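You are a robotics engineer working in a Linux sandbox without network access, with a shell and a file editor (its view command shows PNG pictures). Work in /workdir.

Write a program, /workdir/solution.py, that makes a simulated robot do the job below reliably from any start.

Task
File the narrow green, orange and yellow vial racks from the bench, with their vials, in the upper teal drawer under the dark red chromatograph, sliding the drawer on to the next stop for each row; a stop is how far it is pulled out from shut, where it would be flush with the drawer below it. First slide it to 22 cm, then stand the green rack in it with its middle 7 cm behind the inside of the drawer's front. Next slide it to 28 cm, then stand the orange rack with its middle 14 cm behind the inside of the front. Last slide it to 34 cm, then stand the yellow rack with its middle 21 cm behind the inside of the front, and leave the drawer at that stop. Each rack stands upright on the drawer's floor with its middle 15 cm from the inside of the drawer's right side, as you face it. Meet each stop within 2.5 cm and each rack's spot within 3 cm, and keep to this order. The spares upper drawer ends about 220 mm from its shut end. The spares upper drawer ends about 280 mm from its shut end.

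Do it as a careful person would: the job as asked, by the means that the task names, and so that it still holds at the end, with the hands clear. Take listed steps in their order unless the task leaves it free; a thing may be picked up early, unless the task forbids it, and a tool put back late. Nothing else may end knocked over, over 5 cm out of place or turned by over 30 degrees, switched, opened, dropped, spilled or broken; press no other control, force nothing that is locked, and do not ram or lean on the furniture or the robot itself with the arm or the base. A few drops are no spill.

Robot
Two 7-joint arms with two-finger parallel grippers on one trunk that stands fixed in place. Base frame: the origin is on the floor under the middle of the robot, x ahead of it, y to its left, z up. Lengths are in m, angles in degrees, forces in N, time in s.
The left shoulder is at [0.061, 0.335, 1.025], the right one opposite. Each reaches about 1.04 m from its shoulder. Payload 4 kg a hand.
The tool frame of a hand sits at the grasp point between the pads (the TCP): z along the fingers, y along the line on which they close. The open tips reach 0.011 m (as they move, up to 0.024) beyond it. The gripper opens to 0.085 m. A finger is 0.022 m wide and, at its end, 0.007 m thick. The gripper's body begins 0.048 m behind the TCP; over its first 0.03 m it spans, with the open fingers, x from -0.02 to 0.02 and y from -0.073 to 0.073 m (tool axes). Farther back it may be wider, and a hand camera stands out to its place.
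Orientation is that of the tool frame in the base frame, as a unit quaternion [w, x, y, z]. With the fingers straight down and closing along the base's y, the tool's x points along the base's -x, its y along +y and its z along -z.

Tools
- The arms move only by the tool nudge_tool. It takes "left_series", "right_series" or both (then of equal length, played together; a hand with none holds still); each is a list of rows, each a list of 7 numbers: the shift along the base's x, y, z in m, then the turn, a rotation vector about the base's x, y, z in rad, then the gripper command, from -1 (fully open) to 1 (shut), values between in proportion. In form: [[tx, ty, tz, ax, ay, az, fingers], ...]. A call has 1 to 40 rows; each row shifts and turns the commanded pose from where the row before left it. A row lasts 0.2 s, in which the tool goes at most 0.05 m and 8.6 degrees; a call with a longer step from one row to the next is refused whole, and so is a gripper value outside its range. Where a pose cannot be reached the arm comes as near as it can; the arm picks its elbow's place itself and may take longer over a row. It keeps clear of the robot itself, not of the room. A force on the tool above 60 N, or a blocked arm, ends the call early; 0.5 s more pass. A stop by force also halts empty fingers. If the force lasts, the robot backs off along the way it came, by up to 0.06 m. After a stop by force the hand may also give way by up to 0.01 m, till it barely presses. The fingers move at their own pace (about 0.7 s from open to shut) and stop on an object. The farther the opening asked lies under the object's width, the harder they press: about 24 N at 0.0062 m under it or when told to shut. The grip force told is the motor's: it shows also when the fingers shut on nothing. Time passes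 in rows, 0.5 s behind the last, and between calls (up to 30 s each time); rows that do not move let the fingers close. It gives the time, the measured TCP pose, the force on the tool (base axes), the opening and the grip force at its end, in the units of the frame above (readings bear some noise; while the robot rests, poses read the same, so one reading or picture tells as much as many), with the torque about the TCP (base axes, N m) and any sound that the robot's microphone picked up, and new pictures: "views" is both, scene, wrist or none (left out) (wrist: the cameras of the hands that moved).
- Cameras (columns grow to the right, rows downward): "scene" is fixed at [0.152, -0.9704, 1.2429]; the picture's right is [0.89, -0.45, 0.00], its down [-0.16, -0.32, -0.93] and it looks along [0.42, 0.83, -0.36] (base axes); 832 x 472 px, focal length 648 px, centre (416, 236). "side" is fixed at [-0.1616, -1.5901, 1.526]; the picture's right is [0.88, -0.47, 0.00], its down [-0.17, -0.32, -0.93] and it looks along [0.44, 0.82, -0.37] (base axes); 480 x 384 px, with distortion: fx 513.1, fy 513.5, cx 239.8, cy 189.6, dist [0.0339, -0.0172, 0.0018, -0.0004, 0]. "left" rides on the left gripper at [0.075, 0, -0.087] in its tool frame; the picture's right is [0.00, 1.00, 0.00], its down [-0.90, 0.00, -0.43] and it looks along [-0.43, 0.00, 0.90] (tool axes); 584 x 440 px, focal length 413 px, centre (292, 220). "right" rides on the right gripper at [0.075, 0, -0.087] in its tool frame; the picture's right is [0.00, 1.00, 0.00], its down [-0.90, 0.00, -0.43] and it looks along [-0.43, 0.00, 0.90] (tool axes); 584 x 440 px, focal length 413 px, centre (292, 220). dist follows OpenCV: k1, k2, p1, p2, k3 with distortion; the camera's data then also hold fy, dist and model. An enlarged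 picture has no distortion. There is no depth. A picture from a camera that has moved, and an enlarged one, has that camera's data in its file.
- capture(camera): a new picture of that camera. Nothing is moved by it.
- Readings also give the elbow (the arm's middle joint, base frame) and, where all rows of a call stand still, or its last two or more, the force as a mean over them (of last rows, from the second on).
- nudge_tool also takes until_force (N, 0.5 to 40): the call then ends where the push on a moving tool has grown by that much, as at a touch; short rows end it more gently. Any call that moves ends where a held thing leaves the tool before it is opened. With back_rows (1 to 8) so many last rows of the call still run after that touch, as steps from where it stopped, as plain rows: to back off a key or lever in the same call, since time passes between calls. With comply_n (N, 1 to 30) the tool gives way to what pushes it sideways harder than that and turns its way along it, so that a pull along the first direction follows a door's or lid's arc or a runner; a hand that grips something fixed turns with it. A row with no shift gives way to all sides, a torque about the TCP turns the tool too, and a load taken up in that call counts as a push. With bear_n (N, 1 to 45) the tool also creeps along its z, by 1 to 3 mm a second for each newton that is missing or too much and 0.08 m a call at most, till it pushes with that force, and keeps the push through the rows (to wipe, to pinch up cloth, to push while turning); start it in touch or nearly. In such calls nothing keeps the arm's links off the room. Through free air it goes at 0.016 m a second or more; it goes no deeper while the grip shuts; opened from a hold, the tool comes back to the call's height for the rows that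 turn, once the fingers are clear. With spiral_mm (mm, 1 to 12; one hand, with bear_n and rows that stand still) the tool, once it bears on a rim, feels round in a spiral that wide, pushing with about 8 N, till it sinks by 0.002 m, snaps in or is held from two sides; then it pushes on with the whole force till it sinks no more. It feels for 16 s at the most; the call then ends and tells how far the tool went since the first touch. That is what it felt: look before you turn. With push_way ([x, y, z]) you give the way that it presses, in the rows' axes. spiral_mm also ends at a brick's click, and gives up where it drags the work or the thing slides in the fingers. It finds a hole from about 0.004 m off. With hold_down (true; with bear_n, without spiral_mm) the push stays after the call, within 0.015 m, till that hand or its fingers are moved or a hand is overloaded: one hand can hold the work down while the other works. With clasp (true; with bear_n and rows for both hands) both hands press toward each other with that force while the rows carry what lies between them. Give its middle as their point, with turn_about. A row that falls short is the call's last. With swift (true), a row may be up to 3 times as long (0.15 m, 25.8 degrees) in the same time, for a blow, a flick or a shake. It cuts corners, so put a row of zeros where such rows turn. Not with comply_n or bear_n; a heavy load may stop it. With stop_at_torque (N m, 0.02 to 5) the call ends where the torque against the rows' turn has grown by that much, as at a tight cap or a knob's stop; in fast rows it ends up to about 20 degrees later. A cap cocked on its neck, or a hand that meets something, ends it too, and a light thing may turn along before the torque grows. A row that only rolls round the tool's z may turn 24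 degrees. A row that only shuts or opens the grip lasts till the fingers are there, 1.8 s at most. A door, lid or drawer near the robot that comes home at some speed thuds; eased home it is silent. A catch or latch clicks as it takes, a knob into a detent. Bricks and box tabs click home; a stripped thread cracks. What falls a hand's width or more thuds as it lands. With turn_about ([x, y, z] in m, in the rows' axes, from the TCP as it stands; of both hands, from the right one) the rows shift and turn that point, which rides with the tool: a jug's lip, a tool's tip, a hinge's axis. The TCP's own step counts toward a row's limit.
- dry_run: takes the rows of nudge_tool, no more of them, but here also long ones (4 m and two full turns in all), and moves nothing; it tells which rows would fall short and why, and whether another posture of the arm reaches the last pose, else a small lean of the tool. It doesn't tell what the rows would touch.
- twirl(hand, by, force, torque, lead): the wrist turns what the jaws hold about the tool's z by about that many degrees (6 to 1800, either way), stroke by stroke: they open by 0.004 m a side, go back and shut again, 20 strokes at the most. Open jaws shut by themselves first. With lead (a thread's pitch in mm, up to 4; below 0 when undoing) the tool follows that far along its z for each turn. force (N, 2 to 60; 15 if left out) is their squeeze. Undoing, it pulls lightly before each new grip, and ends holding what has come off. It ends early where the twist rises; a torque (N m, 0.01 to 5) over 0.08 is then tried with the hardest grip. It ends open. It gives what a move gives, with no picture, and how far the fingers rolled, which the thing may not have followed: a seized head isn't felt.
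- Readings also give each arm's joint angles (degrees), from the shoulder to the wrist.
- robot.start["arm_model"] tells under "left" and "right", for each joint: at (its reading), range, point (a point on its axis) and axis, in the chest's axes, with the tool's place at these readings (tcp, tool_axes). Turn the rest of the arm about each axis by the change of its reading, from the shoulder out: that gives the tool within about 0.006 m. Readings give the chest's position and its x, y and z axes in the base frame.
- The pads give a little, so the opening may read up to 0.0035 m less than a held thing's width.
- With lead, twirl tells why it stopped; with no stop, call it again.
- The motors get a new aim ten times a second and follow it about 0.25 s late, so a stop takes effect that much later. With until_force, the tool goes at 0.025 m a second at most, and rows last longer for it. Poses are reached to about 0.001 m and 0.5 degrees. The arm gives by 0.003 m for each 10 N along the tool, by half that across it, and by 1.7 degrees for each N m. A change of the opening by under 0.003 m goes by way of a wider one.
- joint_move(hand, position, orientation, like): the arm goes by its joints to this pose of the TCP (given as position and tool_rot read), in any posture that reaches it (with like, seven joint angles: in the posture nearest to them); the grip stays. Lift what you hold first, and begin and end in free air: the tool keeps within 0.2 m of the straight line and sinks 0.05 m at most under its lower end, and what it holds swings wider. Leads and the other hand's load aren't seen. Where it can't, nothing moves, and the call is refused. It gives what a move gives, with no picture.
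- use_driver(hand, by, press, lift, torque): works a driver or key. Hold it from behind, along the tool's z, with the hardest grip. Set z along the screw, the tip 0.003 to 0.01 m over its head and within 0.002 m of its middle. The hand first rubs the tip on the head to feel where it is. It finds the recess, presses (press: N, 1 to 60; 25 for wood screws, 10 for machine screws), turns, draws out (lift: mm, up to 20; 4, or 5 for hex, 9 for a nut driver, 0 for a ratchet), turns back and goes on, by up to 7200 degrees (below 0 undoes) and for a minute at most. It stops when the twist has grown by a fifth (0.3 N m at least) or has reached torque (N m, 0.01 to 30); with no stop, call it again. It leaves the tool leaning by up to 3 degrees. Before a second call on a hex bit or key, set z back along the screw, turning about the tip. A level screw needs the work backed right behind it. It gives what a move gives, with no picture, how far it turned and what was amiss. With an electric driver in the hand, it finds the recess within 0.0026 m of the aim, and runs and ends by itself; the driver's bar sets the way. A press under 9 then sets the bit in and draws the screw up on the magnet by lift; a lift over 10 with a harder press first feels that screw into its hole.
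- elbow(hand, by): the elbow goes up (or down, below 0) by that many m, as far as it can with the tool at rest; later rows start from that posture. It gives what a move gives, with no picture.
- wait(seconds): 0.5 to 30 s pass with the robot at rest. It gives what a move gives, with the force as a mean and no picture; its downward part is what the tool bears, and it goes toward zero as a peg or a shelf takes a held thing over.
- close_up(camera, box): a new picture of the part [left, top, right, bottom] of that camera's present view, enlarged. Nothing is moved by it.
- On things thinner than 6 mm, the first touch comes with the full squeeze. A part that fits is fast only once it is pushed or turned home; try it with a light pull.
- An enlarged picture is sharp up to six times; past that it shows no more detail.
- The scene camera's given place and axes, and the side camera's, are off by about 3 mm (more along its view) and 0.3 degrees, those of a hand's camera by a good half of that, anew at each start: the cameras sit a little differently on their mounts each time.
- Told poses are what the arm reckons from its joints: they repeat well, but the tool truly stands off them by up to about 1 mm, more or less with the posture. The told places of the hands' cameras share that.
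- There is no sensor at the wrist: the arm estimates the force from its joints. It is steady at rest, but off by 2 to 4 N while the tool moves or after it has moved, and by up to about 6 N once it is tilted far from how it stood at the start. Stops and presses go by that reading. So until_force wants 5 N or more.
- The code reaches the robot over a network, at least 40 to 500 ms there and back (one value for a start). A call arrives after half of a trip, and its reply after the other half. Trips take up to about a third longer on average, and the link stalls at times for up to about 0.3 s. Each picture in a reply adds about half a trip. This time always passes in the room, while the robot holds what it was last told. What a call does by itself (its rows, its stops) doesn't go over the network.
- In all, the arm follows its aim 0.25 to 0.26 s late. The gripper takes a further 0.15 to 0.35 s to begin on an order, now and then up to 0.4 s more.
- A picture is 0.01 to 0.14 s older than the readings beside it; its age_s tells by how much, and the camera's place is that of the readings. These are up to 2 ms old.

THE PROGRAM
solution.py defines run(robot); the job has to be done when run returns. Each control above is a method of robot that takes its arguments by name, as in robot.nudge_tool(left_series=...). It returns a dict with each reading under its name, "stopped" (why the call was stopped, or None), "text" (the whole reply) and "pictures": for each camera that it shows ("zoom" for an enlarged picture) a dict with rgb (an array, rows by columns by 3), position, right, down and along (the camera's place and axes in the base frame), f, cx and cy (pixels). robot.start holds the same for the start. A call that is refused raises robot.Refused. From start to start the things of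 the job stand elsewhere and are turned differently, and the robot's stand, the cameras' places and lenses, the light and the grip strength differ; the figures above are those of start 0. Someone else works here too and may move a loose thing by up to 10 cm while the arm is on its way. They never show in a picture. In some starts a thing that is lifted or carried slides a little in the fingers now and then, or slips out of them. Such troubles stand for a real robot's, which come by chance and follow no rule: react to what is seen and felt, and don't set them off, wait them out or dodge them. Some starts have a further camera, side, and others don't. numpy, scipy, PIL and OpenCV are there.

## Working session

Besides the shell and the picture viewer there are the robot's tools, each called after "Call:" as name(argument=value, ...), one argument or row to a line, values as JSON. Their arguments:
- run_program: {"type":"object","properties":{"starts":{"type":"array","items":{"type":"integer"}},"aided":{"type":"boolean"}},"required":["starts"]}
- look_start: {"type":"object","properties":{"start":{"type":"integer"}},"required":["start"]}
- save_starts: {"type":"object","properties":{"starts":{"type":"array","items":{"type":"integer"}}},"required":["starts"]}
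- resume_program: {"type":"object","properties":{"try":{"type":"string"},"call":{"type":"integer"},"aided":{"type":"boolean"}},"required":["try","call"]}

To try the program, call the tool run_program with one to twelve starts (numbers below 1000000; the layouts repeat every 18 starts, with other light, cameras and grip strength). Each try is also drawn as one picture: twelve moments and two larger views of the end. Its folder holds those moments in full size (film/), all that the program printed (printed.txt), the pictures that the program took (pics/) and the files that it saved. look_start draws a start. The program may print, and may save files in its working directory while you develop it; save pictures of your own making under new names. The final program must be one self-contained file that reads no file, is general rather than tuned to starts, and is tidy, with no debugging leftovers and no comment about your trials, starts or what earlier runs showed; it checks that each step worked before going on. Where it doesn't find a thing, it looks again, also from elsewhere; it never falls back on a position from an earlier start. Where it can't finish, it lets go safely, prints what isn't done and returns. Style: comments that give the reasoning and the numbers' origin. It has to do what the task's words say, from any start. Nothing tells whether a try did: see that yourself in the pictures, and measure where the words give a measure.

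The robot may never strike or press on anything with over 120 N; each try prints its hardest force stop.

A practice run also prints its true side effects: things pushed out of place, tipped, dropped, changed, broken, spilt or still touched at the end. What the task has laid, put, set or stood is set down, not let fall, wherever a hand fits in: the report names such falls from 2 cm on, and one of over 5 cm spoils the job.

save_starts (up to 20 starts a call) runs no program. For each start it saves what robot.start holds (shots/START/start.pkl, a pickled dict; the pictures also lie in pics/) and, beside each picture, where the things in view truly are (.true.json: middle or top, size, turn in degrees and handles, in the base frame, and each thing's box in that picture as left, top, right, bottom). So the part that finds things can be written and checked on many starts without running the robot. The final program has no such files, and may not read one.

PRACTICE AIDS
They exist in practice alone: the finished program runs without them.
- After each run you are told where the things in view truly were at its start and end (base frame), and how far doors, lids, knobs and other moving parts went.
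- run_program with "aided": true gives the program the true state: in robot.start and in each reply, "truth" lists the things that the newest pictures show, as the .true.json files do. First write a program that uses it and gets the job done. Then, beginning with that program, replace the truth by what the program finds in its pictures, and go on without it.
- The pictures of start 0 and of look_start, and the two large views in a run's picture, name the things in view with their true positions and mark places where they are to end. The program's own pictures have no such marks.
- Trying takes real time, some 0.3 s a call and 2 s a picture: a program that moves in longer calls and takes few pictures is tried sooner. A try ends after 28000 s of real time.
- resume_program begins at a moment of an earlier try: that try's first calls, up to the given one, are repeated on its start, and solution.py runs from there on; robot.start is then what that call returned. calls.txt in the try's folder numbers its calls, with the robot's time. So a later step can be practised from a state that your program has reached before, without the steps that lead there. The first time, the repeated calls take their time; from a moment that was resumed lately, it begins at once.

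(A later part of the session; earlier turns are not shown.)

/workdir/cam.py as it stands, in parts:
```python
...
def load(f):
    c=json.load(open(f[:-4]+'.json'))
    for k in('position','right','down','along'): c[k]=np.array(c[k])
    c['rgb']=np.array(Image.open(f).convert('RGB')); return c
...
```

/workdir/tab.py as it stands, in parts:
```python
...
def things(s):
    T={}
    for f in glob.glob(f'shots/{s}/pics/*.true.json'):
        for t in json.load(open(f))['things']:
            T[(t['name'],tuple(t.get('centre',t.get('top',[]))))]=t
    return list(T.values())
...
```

View /workdir/pics/m.png

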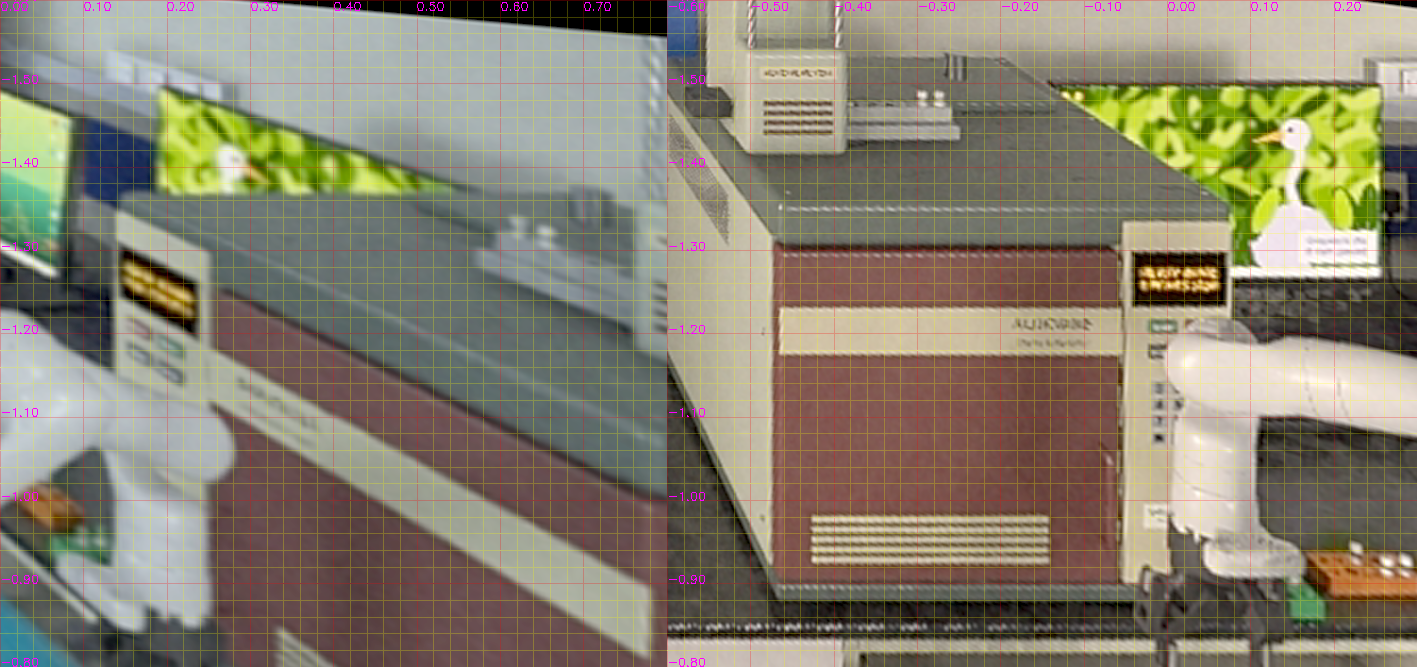

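```bash
cd /workdir; mkdir -p src; cat > src/a_head.py <<'E'
"""File three vial racks in the teal drawer, sliding the drawer on for each row.

The furniture and the racks are boxes of known size whose places are fitted to the
pictures. The same boxes serve to choose grips and ways that touch nothing else.
Lengths are in m and angles in degrees; a pose is a 4 x 4 matrix in the base frame.
"""
import heapq
from functools import lru_cache
from itertools import islice, product
from typing import NamedTuple

import cv2
import numpy as np
from numpy.linalg import inv, norm
from scipy.ndimage import map_coordinates
from scipy.optimize import least_squares
from scipy.spatial.transform import Rotation

# The task: each rack's colour, the drawer's stop, and its depth behind the front's inside.
ROWS = (("green", 0.22, 0.07), ("orange", 0.28, 0.14), ("yellow", 0.34, 0.21))
FROM_RIGHT_SIDE = 0.15
STOP_TOLERANCE, SPOT_TOLERANCE = 0.025, 0.03

# Sizes of the furniture, as measured with the hand cameras. The bench frame lies on the
# floor under the middle of the shut drawer's face: x into the bench, y to the left.
BENCH_TOP = 0.875
FRONT_HALF, FRONT_THICK, FRONT_FOOT, FRONT_TOP = 0.383, 0.018, 0.682, 0.839
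LOWER_FRONT_FOOT = 0.527
INSIDE_FRONT, INSIDE_HALF = 0.030, 0.345  # the tray behind the teal front
TRAY_FLOOR, TRAY_RIM, TRAY_WALL = 0.708, 0.797, 0.02
MACHINE_FACE, MACHINE_PLINTH, MACHINE_Y = 0.029, 0.038, (-0.087, 0.475)
DOOR_Y, DOOR_Z = (0.048, 0.46), (0.905, 1.305)

RACK_LENGTH, RACK_WIDTH, RACK_HEIGHT, VIAL_TOP = 0.110, 0.044, 0.020, 0.037
# The square blue rack stays on the bench; it is looked for only to keep clear of it.
RACK_SIZE = {colour: (RACK_LENGTH, RACK_WIDTH) for colour, _, _ in ROWS} | {"blue": (0.088, 0.088)}

# The arms, from the robot's data sheet and arm model.
SIDES = ("right", "left")
SHOULDER = {"left": np.array([0.061, 0.335, 1.025]), "right": np.array([0.061, -0.335, 1.025])}
UPPER_ARM, FOREARM, WRIST_TO_TCP = 0.421, 0.314, 0.310
OPEN, SHUT = 0.085, 0.0
UP = np.array([0.0, 0.0, 1.0])


class Setback(Exception):
    """A step did not work out; the caller may look again and retry."""


# ---------------------------------------------------------------------------- geometry

def shift(x=0.0, y=0.0, z=0.0):
    pose = np.eye(4)
    pose[:3, 3] = x, y, z
    return pose


def turn(axis, angle):
    i, j = {"x": (1, 2), "y": (2, 0), "z": (0, 1)}[axis]
    pose = np.eye(4)
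    pose[i, i] = pose[j, j] = np.cos(np.radians(angle))
    pose[j, i] = np.sin(np.radians(angle))
    pose[i, j] = -pose[j, i]
    return pose


def level(x, y, yaw, z=0.0):
    return shift(x, y, z) @ turn("z", yaw)


def heading(vector):
    return np.degrees(np.arctan2(vector[1], vector[0]))


def unit(vectors):
    return vectors / np.maximum(norm(vectors, axis=-1, keepdims=True), 1e-9)


def carry(pose, points):
    """Points given in the frame of pose, in the frame that pose is given in."""
    return np.asarray(points) @ pose[:3, :3].T + pose[:3, 3]


def step_between(a, b):
    """The shift and the rotation vector (rad) from pose a to pose b, as in a nudge's row."""
    return b[:3, 3] - a[:3, 3], Rotation.from_matrix(b[:3, :3] @ a[:3, :3].T).as_rotvec()


def apart(a, b):
    """The distance and the angle between two poses."""
    move, spin = step_between(a, b)
    return norm(move), np.degrees(norm(spin))


def between(a, b, parts):
    """The poses at these fractions of the straight way from a to b."""
    move, spin = step_between(a, b)
    poses = np.tile(a, (len(parts), 1, 1))
    poses[:, :3, :3] = Rotation.from_rotvec(np.outer(parts, spin)).as_matrix() @ a[:3, :3]
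    poses[:, :3, 3] += np.outer(parts, move)
    return poses


DOWN = turn("x", 180)  # fingers down, the hand camera on the side of +x


class Box:
    """A box given by its spans along the axes of a frame."""

    SIGNS = np.array(list(product((-1, 1), repeat=3)))

    def __init__(self, frame, x, y, z):
        spans = np.array([x, y, z], float)
        self.pose = frame @ shift(*spans.mean(axis=1))
        self.half = np.abs(spans[:, 1] - spans[:, 0]) / 2

    def local(self, points):
        return (points - self.pose[:3, 3]) @ self.pose[:3, :3]

    def distance(self, points):
        """From each point to the box; below zero inside it."""
        beyond = np.abs(self.local(points)) - self.half
        return norm(np.maximum(beyond, 0), axis=-1) + np.minimum(beyond.max(axis=-1), 0)

    def skin(self, spacing):
        """Points all over the faces."""
        ticks = [np.linspace(-1, 1, int(np.ceil(2 * half / spacing)) + 1) for half in self.half]
        grid = np.array(list(product(*ticks)))
        return carry(self.pose, grid[np.abs(grid).max(axis=1) == 1] * self.half)

    def hides(self, eye, points, rim=0.003):
        """Whether the box, grown by the cameras' error, lies between the eye and each point."""
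        start = self.local(eye)
        ray = self.local(points) - start
        ray[np.abs(ray) < 1e-9] = 1e-9
        one, other = (-self.half - rim - start) / ray, (self.half + rim - start) / ray
        enter, leave = np.minimum(one, other).max(axis=1), np.maximum(one, other).min(axis=1)
        return (enter < leave) & (enter < 1) & (leave > 0)

    def outline(self, eye, spacing=0.004):
        """Points on the edges that bound the box as seen from eye, and those edges' directions.

        Both are in the box's own axes. An edge bounds it where just one of its faces shows.
        """
        eye, points, directions = self.local(eye), [], []
        for axis, one, other in product(range(3), (-1, 1), (-1, 1)):
            i, j = (axis + 1) % 3, (axis + 2) % 3
            if (one * eye[i] > self.half[i]) != (other * eye[j] > self.half[j]):
                count = int(np.clip(2 * self.half[axis] / spacing, 1, 60))
                edge = np.zeros((count, 3))
                edge[:, axis] = (2 * np.arange(count) + 1) / count - 1
                edge[:, i], edge[:, j] = one, other
                points.append(edge * self.half)
                directions.append(np.tile(np.eye(3)[axis], (count, 1)))
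        return np.vstack(points), np.vstack(directions)


def rack_body(pose, colour):
    length, width = np.array(RACK_SIZE[colour]) / 2
    return Box(pose, (-length, length), (-width, width), (0, RACK_HEIGHT))


def rack_boxes(pose, colour):
    """A rack and the room of its vials, which begins 5 mm inside its rim."""
    length, width = np.array(RACK_SIZE[colour]) / 2 - 0.005
    return [rack_body(pose, colour), Box(pose, (-length, length), (-width, width), (0, VIAL_TOP))]


def surfaces(bench, stop):
    """What racks stand on: the bench's top and the drawer's floor."""
    return [Box(bench, (0, 0.8), (-2, 2), (0.8, BENCH_TOP)),
            Box(bench, (-stop, 0.1), (-INSIDE_HALF, INSIDE_HALF), (FRONT_FOOT, TRAY_FLOOR))]


def walls(bench, stop):
    """The rest of the furniture that a hand comes near."""
    drawer = bench @ shift(-stop)
    tray = (FRONT_FOOT, TRAY_RIM)
    return [
        Box(drawer, (0, FRONT_THICK), (-FRONT_HALF, FRONT_HALF), (FRONT_FOOT, FRONT_TOP)),
        Box(drawer, (0, INSIDE_FRONT), (-INSIDE_HALF, INSIDE_HALF), tray),
        Box(drawer, (0, 0.5), (-INSIDE_HALF, -INSIDE_HALF - TRAY_WALL), tray),
        Box(drawer, (0, 0.5), (INSIDE_HALF, INSIDE_HALF + TRAY_WALL), tray),
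        Box(bench, (-0.06, 0.1), (-2, -FRONT_HALF), (0, FRONT_TOP)),  # next drawers, with keys
        Box(bench, (MACHINE_PLINTH, 0.65), MACHINE_Y, (BENCH_TOP, 1.37)),
        Box(bench, (MACHINE_FACE, 0.1), (-0.084, MACHINE_Y[1]), (0.903, 1.37)),  # panel and door
        Box(bench, (0.018, 0.1), (-0.065, 0.03), (0.925, 1.24)),  # its switch and keys
        Box(bench, (-0.005, 0.1), (0.065, 0.09), (0.95, 1.09)),  # its door's handle
        Box(bench, (0.38, 0.8), (-2, 0), (BENCH_TOP, 1.5)),  # keyboards and screens
    ]


# ------------------------------------------------------------------------ hand and arm

def tip_reach(gap):
    """How far the tips lie beyond the TCP: they swing on 57.5 mm links from 11 to 24 mm."""
    return np.sqrt(0.0575 ** 2 - (gap / 2 - 0.0057) ** 2) - 0.033


def finger_boxes(pose, gap):
    """Each finger's pad, the back behind it, and its knuckle."""
    tip, boxes = tip_reach(gap), []
    for sign in (-1, 1):
        face = pose @ shift(0, sign * gap / 2, tip)
        boxes += [Box(face, (-0.011, 0.011), (0, sign * 0.007), (-0.038, 0)),
                  Box(face, (-0.009, 0.009), (0, sign * 0.013), (-0.040, -0.006)),
                  Box(face, (-0.020, 0.020), (0, sign * 0.033), (-0.068, -0.040))]
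    return boxes


@lru_cache(maxsize=None)
def hand_balls(gap_mm):
    """The hand as balls in the tool frame: their middles and radii."""
    tool = np.eye(4)
    body = [Box(tool, (-0.020, 0.020), (-0.068, 0.068), (-0.092, -0.050)),  # links and palm
            Box(tool, (-0.060, 0.094), (-0.020, 0.020), (-0.122, -0.084)),  # plug and camera
            Box(tool, (0.000, 0.075), (-0.048, 0.048), (-0.175, -0.140))]  # the wrist's visor
    fine = np.vstack([box.skin(0.008) for box in finger_boxes(tool, gap_mm / 1000)])
    coarse = np.vstack([box.skin(0.02) for box in body])
    tube = np.outer(np.arange(0.1, WRIST_TO_TCP, 0.02), -UP)
    radii = np.repeat([0, 0.003, 0.048], [len(fine), len(coarse), len(tube)])
    return np.vstack([fine, coarse, tube]), radii


def arm_points(side, poses):
    """The wrist and the elbow for these tool poses; the arm holds its elbow about upright."""
    wrist = poses[..., :3, 3] - WRIST_TO_TCP * poses[..., :3, 2]
    span = norm(wrist - SHOULDER[side], axis=-1, keepdims=True)
    line = (wrist - SHOULDER[side]) / span
    along = (span ** 2 + UPPER_ARM ** 2 - FOREARM ** 2) / (2 * span)
    rise = np.sqrt(np.maximum(UPPER_ARM ** 2 - along ** 2, 0))
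    return wrist, SHOULDER[side] + along * line + rise * unit(UP - line * line[..., 2:])


def strain(side, poses):
    """How near the arm is to its limits at these poses: 0 at ease, 1 at the nearest limit."""
    wrist, elbow = arm_points(side, poses)
    line = wrist - SHOULDER[side]
    span = norm(line, axis=-1)
    hinge = np.einsum("...i,...ij->...j", np.cross(line, UP), poses[..., :3, :3])
    twist = np.degrees(np.abs(np.arctan2(hinge[..., 0], hinge[..., 1])))
    bend = np.degrees(np.arccos(np.clip((unit(wrist - elbow) * poses[..., :3, 2]).sum(-1), -1, 1)))
    # Each measure with its value at ease and at the limit. The elbow's range lets the wrist
    # come between 0.243 and 0.735 from the shoulder; joints 6 and 7 end at 117 and 175.
    measures = ((span, 0.66, 0.729), (span, 0.36, 0.27), (bend, 85, 112), (twist, 70, 145),
                (norm(line[..., :2], axis=-1), 0.25, 0.12), (elbow[..., 0], 0.03, -0.08),
                (wrist[..., 0], 0.2, 0.08))
    return np.max([np.maximum((now - ease) / (limit - ease), 0) for now, ease, limit in measures], 0)


def clearance(side, pose, gap, boxes):
    """The least distance from the hand and the forearm to the boxes."""
    points, radii = hand_balls(round(gap * 1000))
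    # The forearm's balls grow toward the elbow, whose place the arm chooses itself.
    points = np.vstack([carry(pose, points), np.linspace(*arm_points(side, pose), 7)])
    radii = np.concatenate([radii, np.linspace(0.07, 0.1, 7)])
    return min((box.distance(points) - radii).min() for box in boxes)


RACK_SKIN = np.vstack([box.skin(0.011) for box in rack_boxes(np.eye(4), "green")])


def rack_clearance(pose, boxes):
    points = carry(pose, RACK_SKIN)
    return min(box.distance(points).min() for box in boxes)


E
cat > src/b_vision.py <<'E'
# ------------------------------------------------------------------------------ vision

# For each paint: its hue and how far that may stray, and the saturation and the chroma
# (of 255) at which a pixel half counts. These lie above those of the beige tray, the
# grey-green machine and the mirror images in the glossy bench.
PAINTS = {"teal": (192, 24, 0.40, 16), "red": (356, 22, 0.22, 11), "blue": (234, 18, 0.45, 30),
          "green": (136, 28, 0.42, 22), "orange": (20, 16, 0.50, 42), "yellow": (52, 14, 0.48, 42)}


class Picture:
    """A camera's picture, with the boxes (the hand's own fingers) that block its view."""

    def __init__(self, data, blockers=()):
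        self.eye = np.array(data["position"], float)
        self.axes = np.array([data["right"], data["down"], data["along"]], float)
        self.focal = data["f"]
        self.centre = np.array([data["cx"], data["cy"]]) - 0.5  # to array indices
        self.hsv = cv2.cvtColor(cv2.GaussianBlur(np.float32(data["rgb"]), (0, 0), 0.7),
                                cv2.COLOR_RGB2HSV)
        self.size = np.array(self.hsv.shape[1::-1])
        self.blockers = list(blockers)
        self.paints = {}

    def paint(self, colour):
        """For each pixel, from 0 to 1, how surely it shows this paint."""
        if colour not in self.paints:
            middle, stray, least_saturation, least_chroma = PAINTS[colour]
            hue, saturation, value = np.moveaxis(self.hsv, 2, 0)
            ramps = ((stray - np.abs((hue - middle + 180) % 360 - 180)) / 6,
                     (saturation - least_saturation) / 0.16,
                     (saturation * value / least_chroma - 1) / 0.6)
            self.paints[colour] = np.clip(np.min(ramps, axis=0) + 0.5, 0, 1)
        return self.paints[colour]

    def project(self, points):
        seen = (points - self.eye) @ self.axes.T
        return self.centre + self.focal * seen[..., :2] / np.maximum(seen[..., 2:], 1e-3)

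    def frames(self, pixels, border=0):
        return ((pixels >= border) & (pixels <= self.size - 1 - border)).all(axis=-1)

    def shows(self, points, blockers=()):
        """Whether each point lies in the picture with nothing known in front of it."""
        shown = self.frames(self.project(points), 4)
        for box in (*self.blockers, *blockers):
            shown &= ~box.hides(self.eye, points)
        return shown

    def sample(self, colour, pixels):
        return map_coordinates(self.paint(colour), [pixels[..., 1], pixels[..., 0]],
                               order=1, mode="nearest")

    def onto_level(self, pixels, height):
        """The points at this height that the pixels show."""
        rays = np.column_stack([(pixels - self.centre) / self.focal, np.ones(len(pixels))])
        rays = rays @ self.axes
        return self.eye + rays * (height - self.eye[2]) / np.minimum(rays[:, 2:], -1e-3)


class Part(NamedTuple):
    """A painted box of a model, and the boxes that may hide it."""
    colour: str
    box: Box
    blockers: tuple = ()


class Fit(NamedTuple):
    values: np.ndarray
    spread: np.ndarray  # each value's error if each edge point errs by a pixel
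    share: float  # of the outline in view, the part that has an edge right on it


def find_edges(picture, part, radius):
    """Look across the part's outline, up to radius pixels, for where its paint ends.

    Gives the outline's points that found an edge (box axes), the edge's pixels, the
    outward normals there, and how many points were in view.
    """
    local, directions = part.box.outline(picture.eye)
    shown = picture.shows(carry(part.box.pose, local), part.blockers)
    local, directions = local[shown], directions[shown]
    pixels, onward, inward = (picture.project(carry(part.box.pose, points)) for points in
                              (local, local + 0.001 * directions, local - 0.001 * np.sign(local)))
    normals = unit(onward - pixels)[:, ::-1] * [1, -1]
    normals *= np.sign(((pixels - inward) * normals).sum(axis=1, keepdims=True))
    offsets = np.arange(-radius - 2, radius + 2.1, 0.5)
    paint = picture.sample(part.colour, pixels[:, None] + offsets[:, None] * normals[:, None])
    ends = (paint[:, 4:-4] >= 0.5) & (paint[:, 5:-3] < 0.5) & (paint[:, :-8] - paint[:, 8:] > 0.4)
    # The outermost end counts: a rack's holes make others farther in.
    offset = np.where(ends, offsets[4:-4], -np.inf).max(axis=1, initial=-np.inf)
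    found = np.isfinite(offset)
    edge = pixels[found] + offset[found, None] * normals[found]
    return local[found], edge, normals[found], len(local)


def fit_outlines(pictures, model, guess, leeway, radii=(16, 10, 6, 3)):
    """Adjust the values of model(values), a list of parts, till the outlines lie on edges.

    leeway tells how far each guess may be off; it holds the values that no edge decides.
    """
    guess, leeway = np.array(guess, float), np.array(leeway, float)

    def misses(values, matches):
        parts = model(values)
        across = [((picture.project(carry(parts[i].box.pose, local)) - edge) * normals).sum(axis=1)
                  for picture, i, local, edge, normals, _ in matches]
        return np.concatenate([(values - guess) / leeway, *across])

    values = guess
    for radius in radii:
        matches = [(picture, i, *find_edges(picture, part, radius))
                   for picture in pictures for i, part in enumerate(model(values))]
        result = least_squares(misses, values, x_scale=leeway, loss="cauchy",
                               f_scale=radius / 2, args=(matches,))
        values = result.x
    spread = np.sqrt(np.diag(inv(result.jac.T @ result.jac + np.diag(0.01 / leeway ** 2))))
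    on_edge = (np.abs(result.fun[len(guess):]) < 2.5).sum()
    return Fit(values, spread, on_edge / max(sum(match[-1] for match in matches), 1))


def bench_marks(stop):
    """Points of the bench frame by paint: those that show it, and those just beside it."""
    across = np.linspace(-0.36, 0.36, 9)
    front = list(product([-stop], across, (0.70, 0.78, 0.825)))
    round_front = [*product([0.035 - stop], across, [0.85]),
                   *product([-0.02 - stop], across, [0.5]),
                   *product([-stop], (0.43, 0.5), (0.70, 0.78, 0.825))]
    heights = (0.915, 1.0, 1.08, 1.15)  # between the door's cream stripes
    door = list(product([MACHINE_FACE], np.linspace(0.07, 0.44, 5), heights))
    round_door = [*product([MACHINE_FACE], (0.02, 0.49), heights),
                  *product([0.02], np.linspace(0.07, 0.44, 5), [0.88])]
    return {"teal": (front, round_front), "red": (door, round_door)}


def score_benches(pictures, places, yaw, stop):
    """For each place (x, y, 0) of the bench, how well the pictures bear it out, by paint."""
    scores = []
    for colour, (painted, bare) in bench_marks(stop).items():
        points = places[:, None] + carry(turn("z", yaw), painted + bare)
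        score = np.zeros(len(places))
        for picture in pictures:
            pixels = picture.project(points)
            framed = picture.frames(pixels)
            column, row = np.rint(pixels[framed]).astype(int).T
            paint = np.zeros(framed.shape)
            paint[framed] = picture.paint(colour)[row, column]
            # Missing paint counts less than paint out of place: an arm may be in front of it.
            score += (paint - 0.3 * framed)[:, :len(painted)].sum(axis=1)
            score -= paint[:, len(painted):].sum(axis=1)
        scores.append(score)
    return np.array(scores)


def search_bench(pictures):
    """The teal front under the red door, to about 2 cm, as (x, y, yaw, stop); or None.

    All that lies before the robot is tried on a grid, then finer grids round the best.
    """
    def best_of(xs, ys, yaws, stops):
        places, found = np.array(list(product(xs, ys, [0.0]))), []
        for yaw, stop in product(yaws, stops):
            # The grid holds the front's middle, which shows best whatever the stop is.
            origins = places + carry(turn("z", yaw), [stop, 0, 0])
            scores = score_benches(pictures, origins, yaw, stop)
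            i = scores.sum(axis=0).argmax()
            found.append((scores[:, i].sum(), scores[:, i].min(), *places[i, :2], yaw, stop))
        return max(found)

    _, _, x, y, yaw, stop = best_of(np.arange(0.3, 1.0, 0.025), np.arange(-0.7, 0.9, 0.05),
                                    np.arange(-60, 61, 5), [0.1])
    near = np.arange(-3, 4)
    for scale in (1, 0.5, 0.25):
        stops = np.unique(np.clip(stop + 0.03 * scale * near, 0, 0.36))
        _, weaker, x, y, yaw, stop = best_of(x + 0.012 * scale * near, y + 0.025 * scale * near,
                                             yaw + 2 * scale * near, stops)
    # Both paints must speak for it, as the drawers farther along are teal too.
    if weaker < 2:
        return None
    return np.array([*carry(level(x, y, yaw), [stop, 0, 0])[:2], yaw, stop])


def front_part(bench, stop):
    """The drawer's front above the tray: from any side, only teal shows of that."""
    span = (-FRONT_HALF, FRONT_HALF)
    return Part("teal", Box(bench @ shift(-stop), (0, FRONT_THICK), span, (TRAY_RIM, FRONT_TOP)))


def drawer_parts(values):
    """The open drawer's front, and the foot of the front below, which marks where shut is."""
    bench, stop = level(*values[:3]), values[3]
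    span = (-FRONT_HALF, FRONT_HALF)
    drawer = Box(bench, (-stop - 0.005, 0), span, (FRONT_FOOT, FRONT_TOP))
    below = Box(bench, (0, 0.001), span, (LOWER_FRONT_FOOT, LOWER_FRONT_FOOT + 0.1))
    return [front_part(bench, stop), Part("teal", below, (drawer,))]


def fit_rack(picture, colour, pose, blockers=(), radii=(16, 10, 6, 3)):
    """The exact pose of a rack that stands upright near pose, or None if none shows there."""
    def model(values):
        return [Part(colour, rack_body(pose @ level(*values), colour), blockers)]

    fit = fit_outlines([picture], model, (0, 0, 0), (0.03, 0.03, 20), radii)
    if fit.share < 0.6 or (fit.spread > (0.002, 0.002, 2)).any():
        return None
    return pose @ level(*fit.values)


def rack_guesses(picture, colour, bench, stop):
    """Rough poses of the rack-sized patches of this paint on the bench or in the drawer."""
    mask = cv2.morphologyEx(np.uint8(picture.paint(colour) > 0.5), cv2.MORPH_CLOSE, np.ones((3, 3)))
    contours, _ = cv2.findContours(mask, cv2.RETR_EXTERNAL, cv2.CHAIN_APPROX_SIMPLE)
    hulls = sorted(map(cv2.convexHull, contours), key=cv2.contourArea, reverse=True)
    # Each level with the part of it, in the bench frame, where a rack can be.
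    levels = ((BENCH_TOP, (-0.01, 0.45), (-0.9, 0.5)),
              (TRAY_FLOOR, (-stop, 0.2), (-INSIDE_HALF, INSIDE_HALF)))
    for hull, (height, xs, ys) in product(hulls[:5], levels):
        points = picture.onto_level(hull[:, 0].astype(float), height + RACK_HEIGHT / 2)
        middle, sides, yaw = cv2.minAreaRect(np.float32(points[:, :2]))
        x, y, _ = carry(inv(bench), [*middle, 0])
        # A vial's green cap is 12 mm wide; a rack shows more even where half of it is hidden.
        if xs[0] < x < xs[1] and ys[0] < y < ys[1] and min(sides) > 0.03 and max(sides) < 0.2:
            yield level(*middle, yaw + 90 * (sides[1] > sides[0]), height)


E
cat src/a_head.py src/b_vision.py > sol_dev.py
cat > t_coarse.py <<'E'
import pickle,sys,time
from sol_dev import *
from tab import things
for s in map(int,sys.argv[1:]):
    d=pickle.load(open(f'shots/{s}/start.pkl','rb'))
    dr=[t for t in things(s) if t['name']=='spares upper drawer' and 'handles' in t][0]
    u=-unit(np.array(dr['axis'])); h=np.array(dr['handles'][0])+.108*u
    t=time.time(); r=search_bench([Picture(d['pictures'][c]) for c in ('scene','left','right')])
    print(s, None if r is None else r-[*h[:2],heading(u),.08], round(time.time()-t,1))
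E
python3 t_coarse.py $(seq 0 19)
```

```text
0 [-0.001 -0.021 -0.5   -0.002] 0.5
1 [ 0.005  0.017 -0.5   -0.002] 0.5
2 [ 0.005 -0.016 -1.     0.012] 0.5
3 [ 0.005 -0.018  1.5   -0.002] 0.5
4 None 0.5
5 None 0.5
6 [-0.    -0.014  0.    -0.002] 0.5
7 [ 0.002 -0.002 -0.5   -0.002] 0.5
8 [ 0.001 -0.001  0.5    0.005] 0.5
9 [ 0.004  0.017 -0.5   -0.01 ] 0.5
10 [ 0.013 -0.013  0.5    0.005] 0.5
11 [-0.002 -0.021 -1.    -0.01 ] 0.5
12 [ 0.022 -0.019  1.     0.02 ] 0.5
13 [ 0.019 -0.001  0.     0.005] 0.5
14 None 0.5
15 [ 0.023 -0.112  1.     0.028] 0.5
16 None 0.5
17 [ 0.018  0.007 -0.5   -0.002] 0.5
18 None 0.5
19 [0.007 0.005 0.5   0.005] 0.5
```

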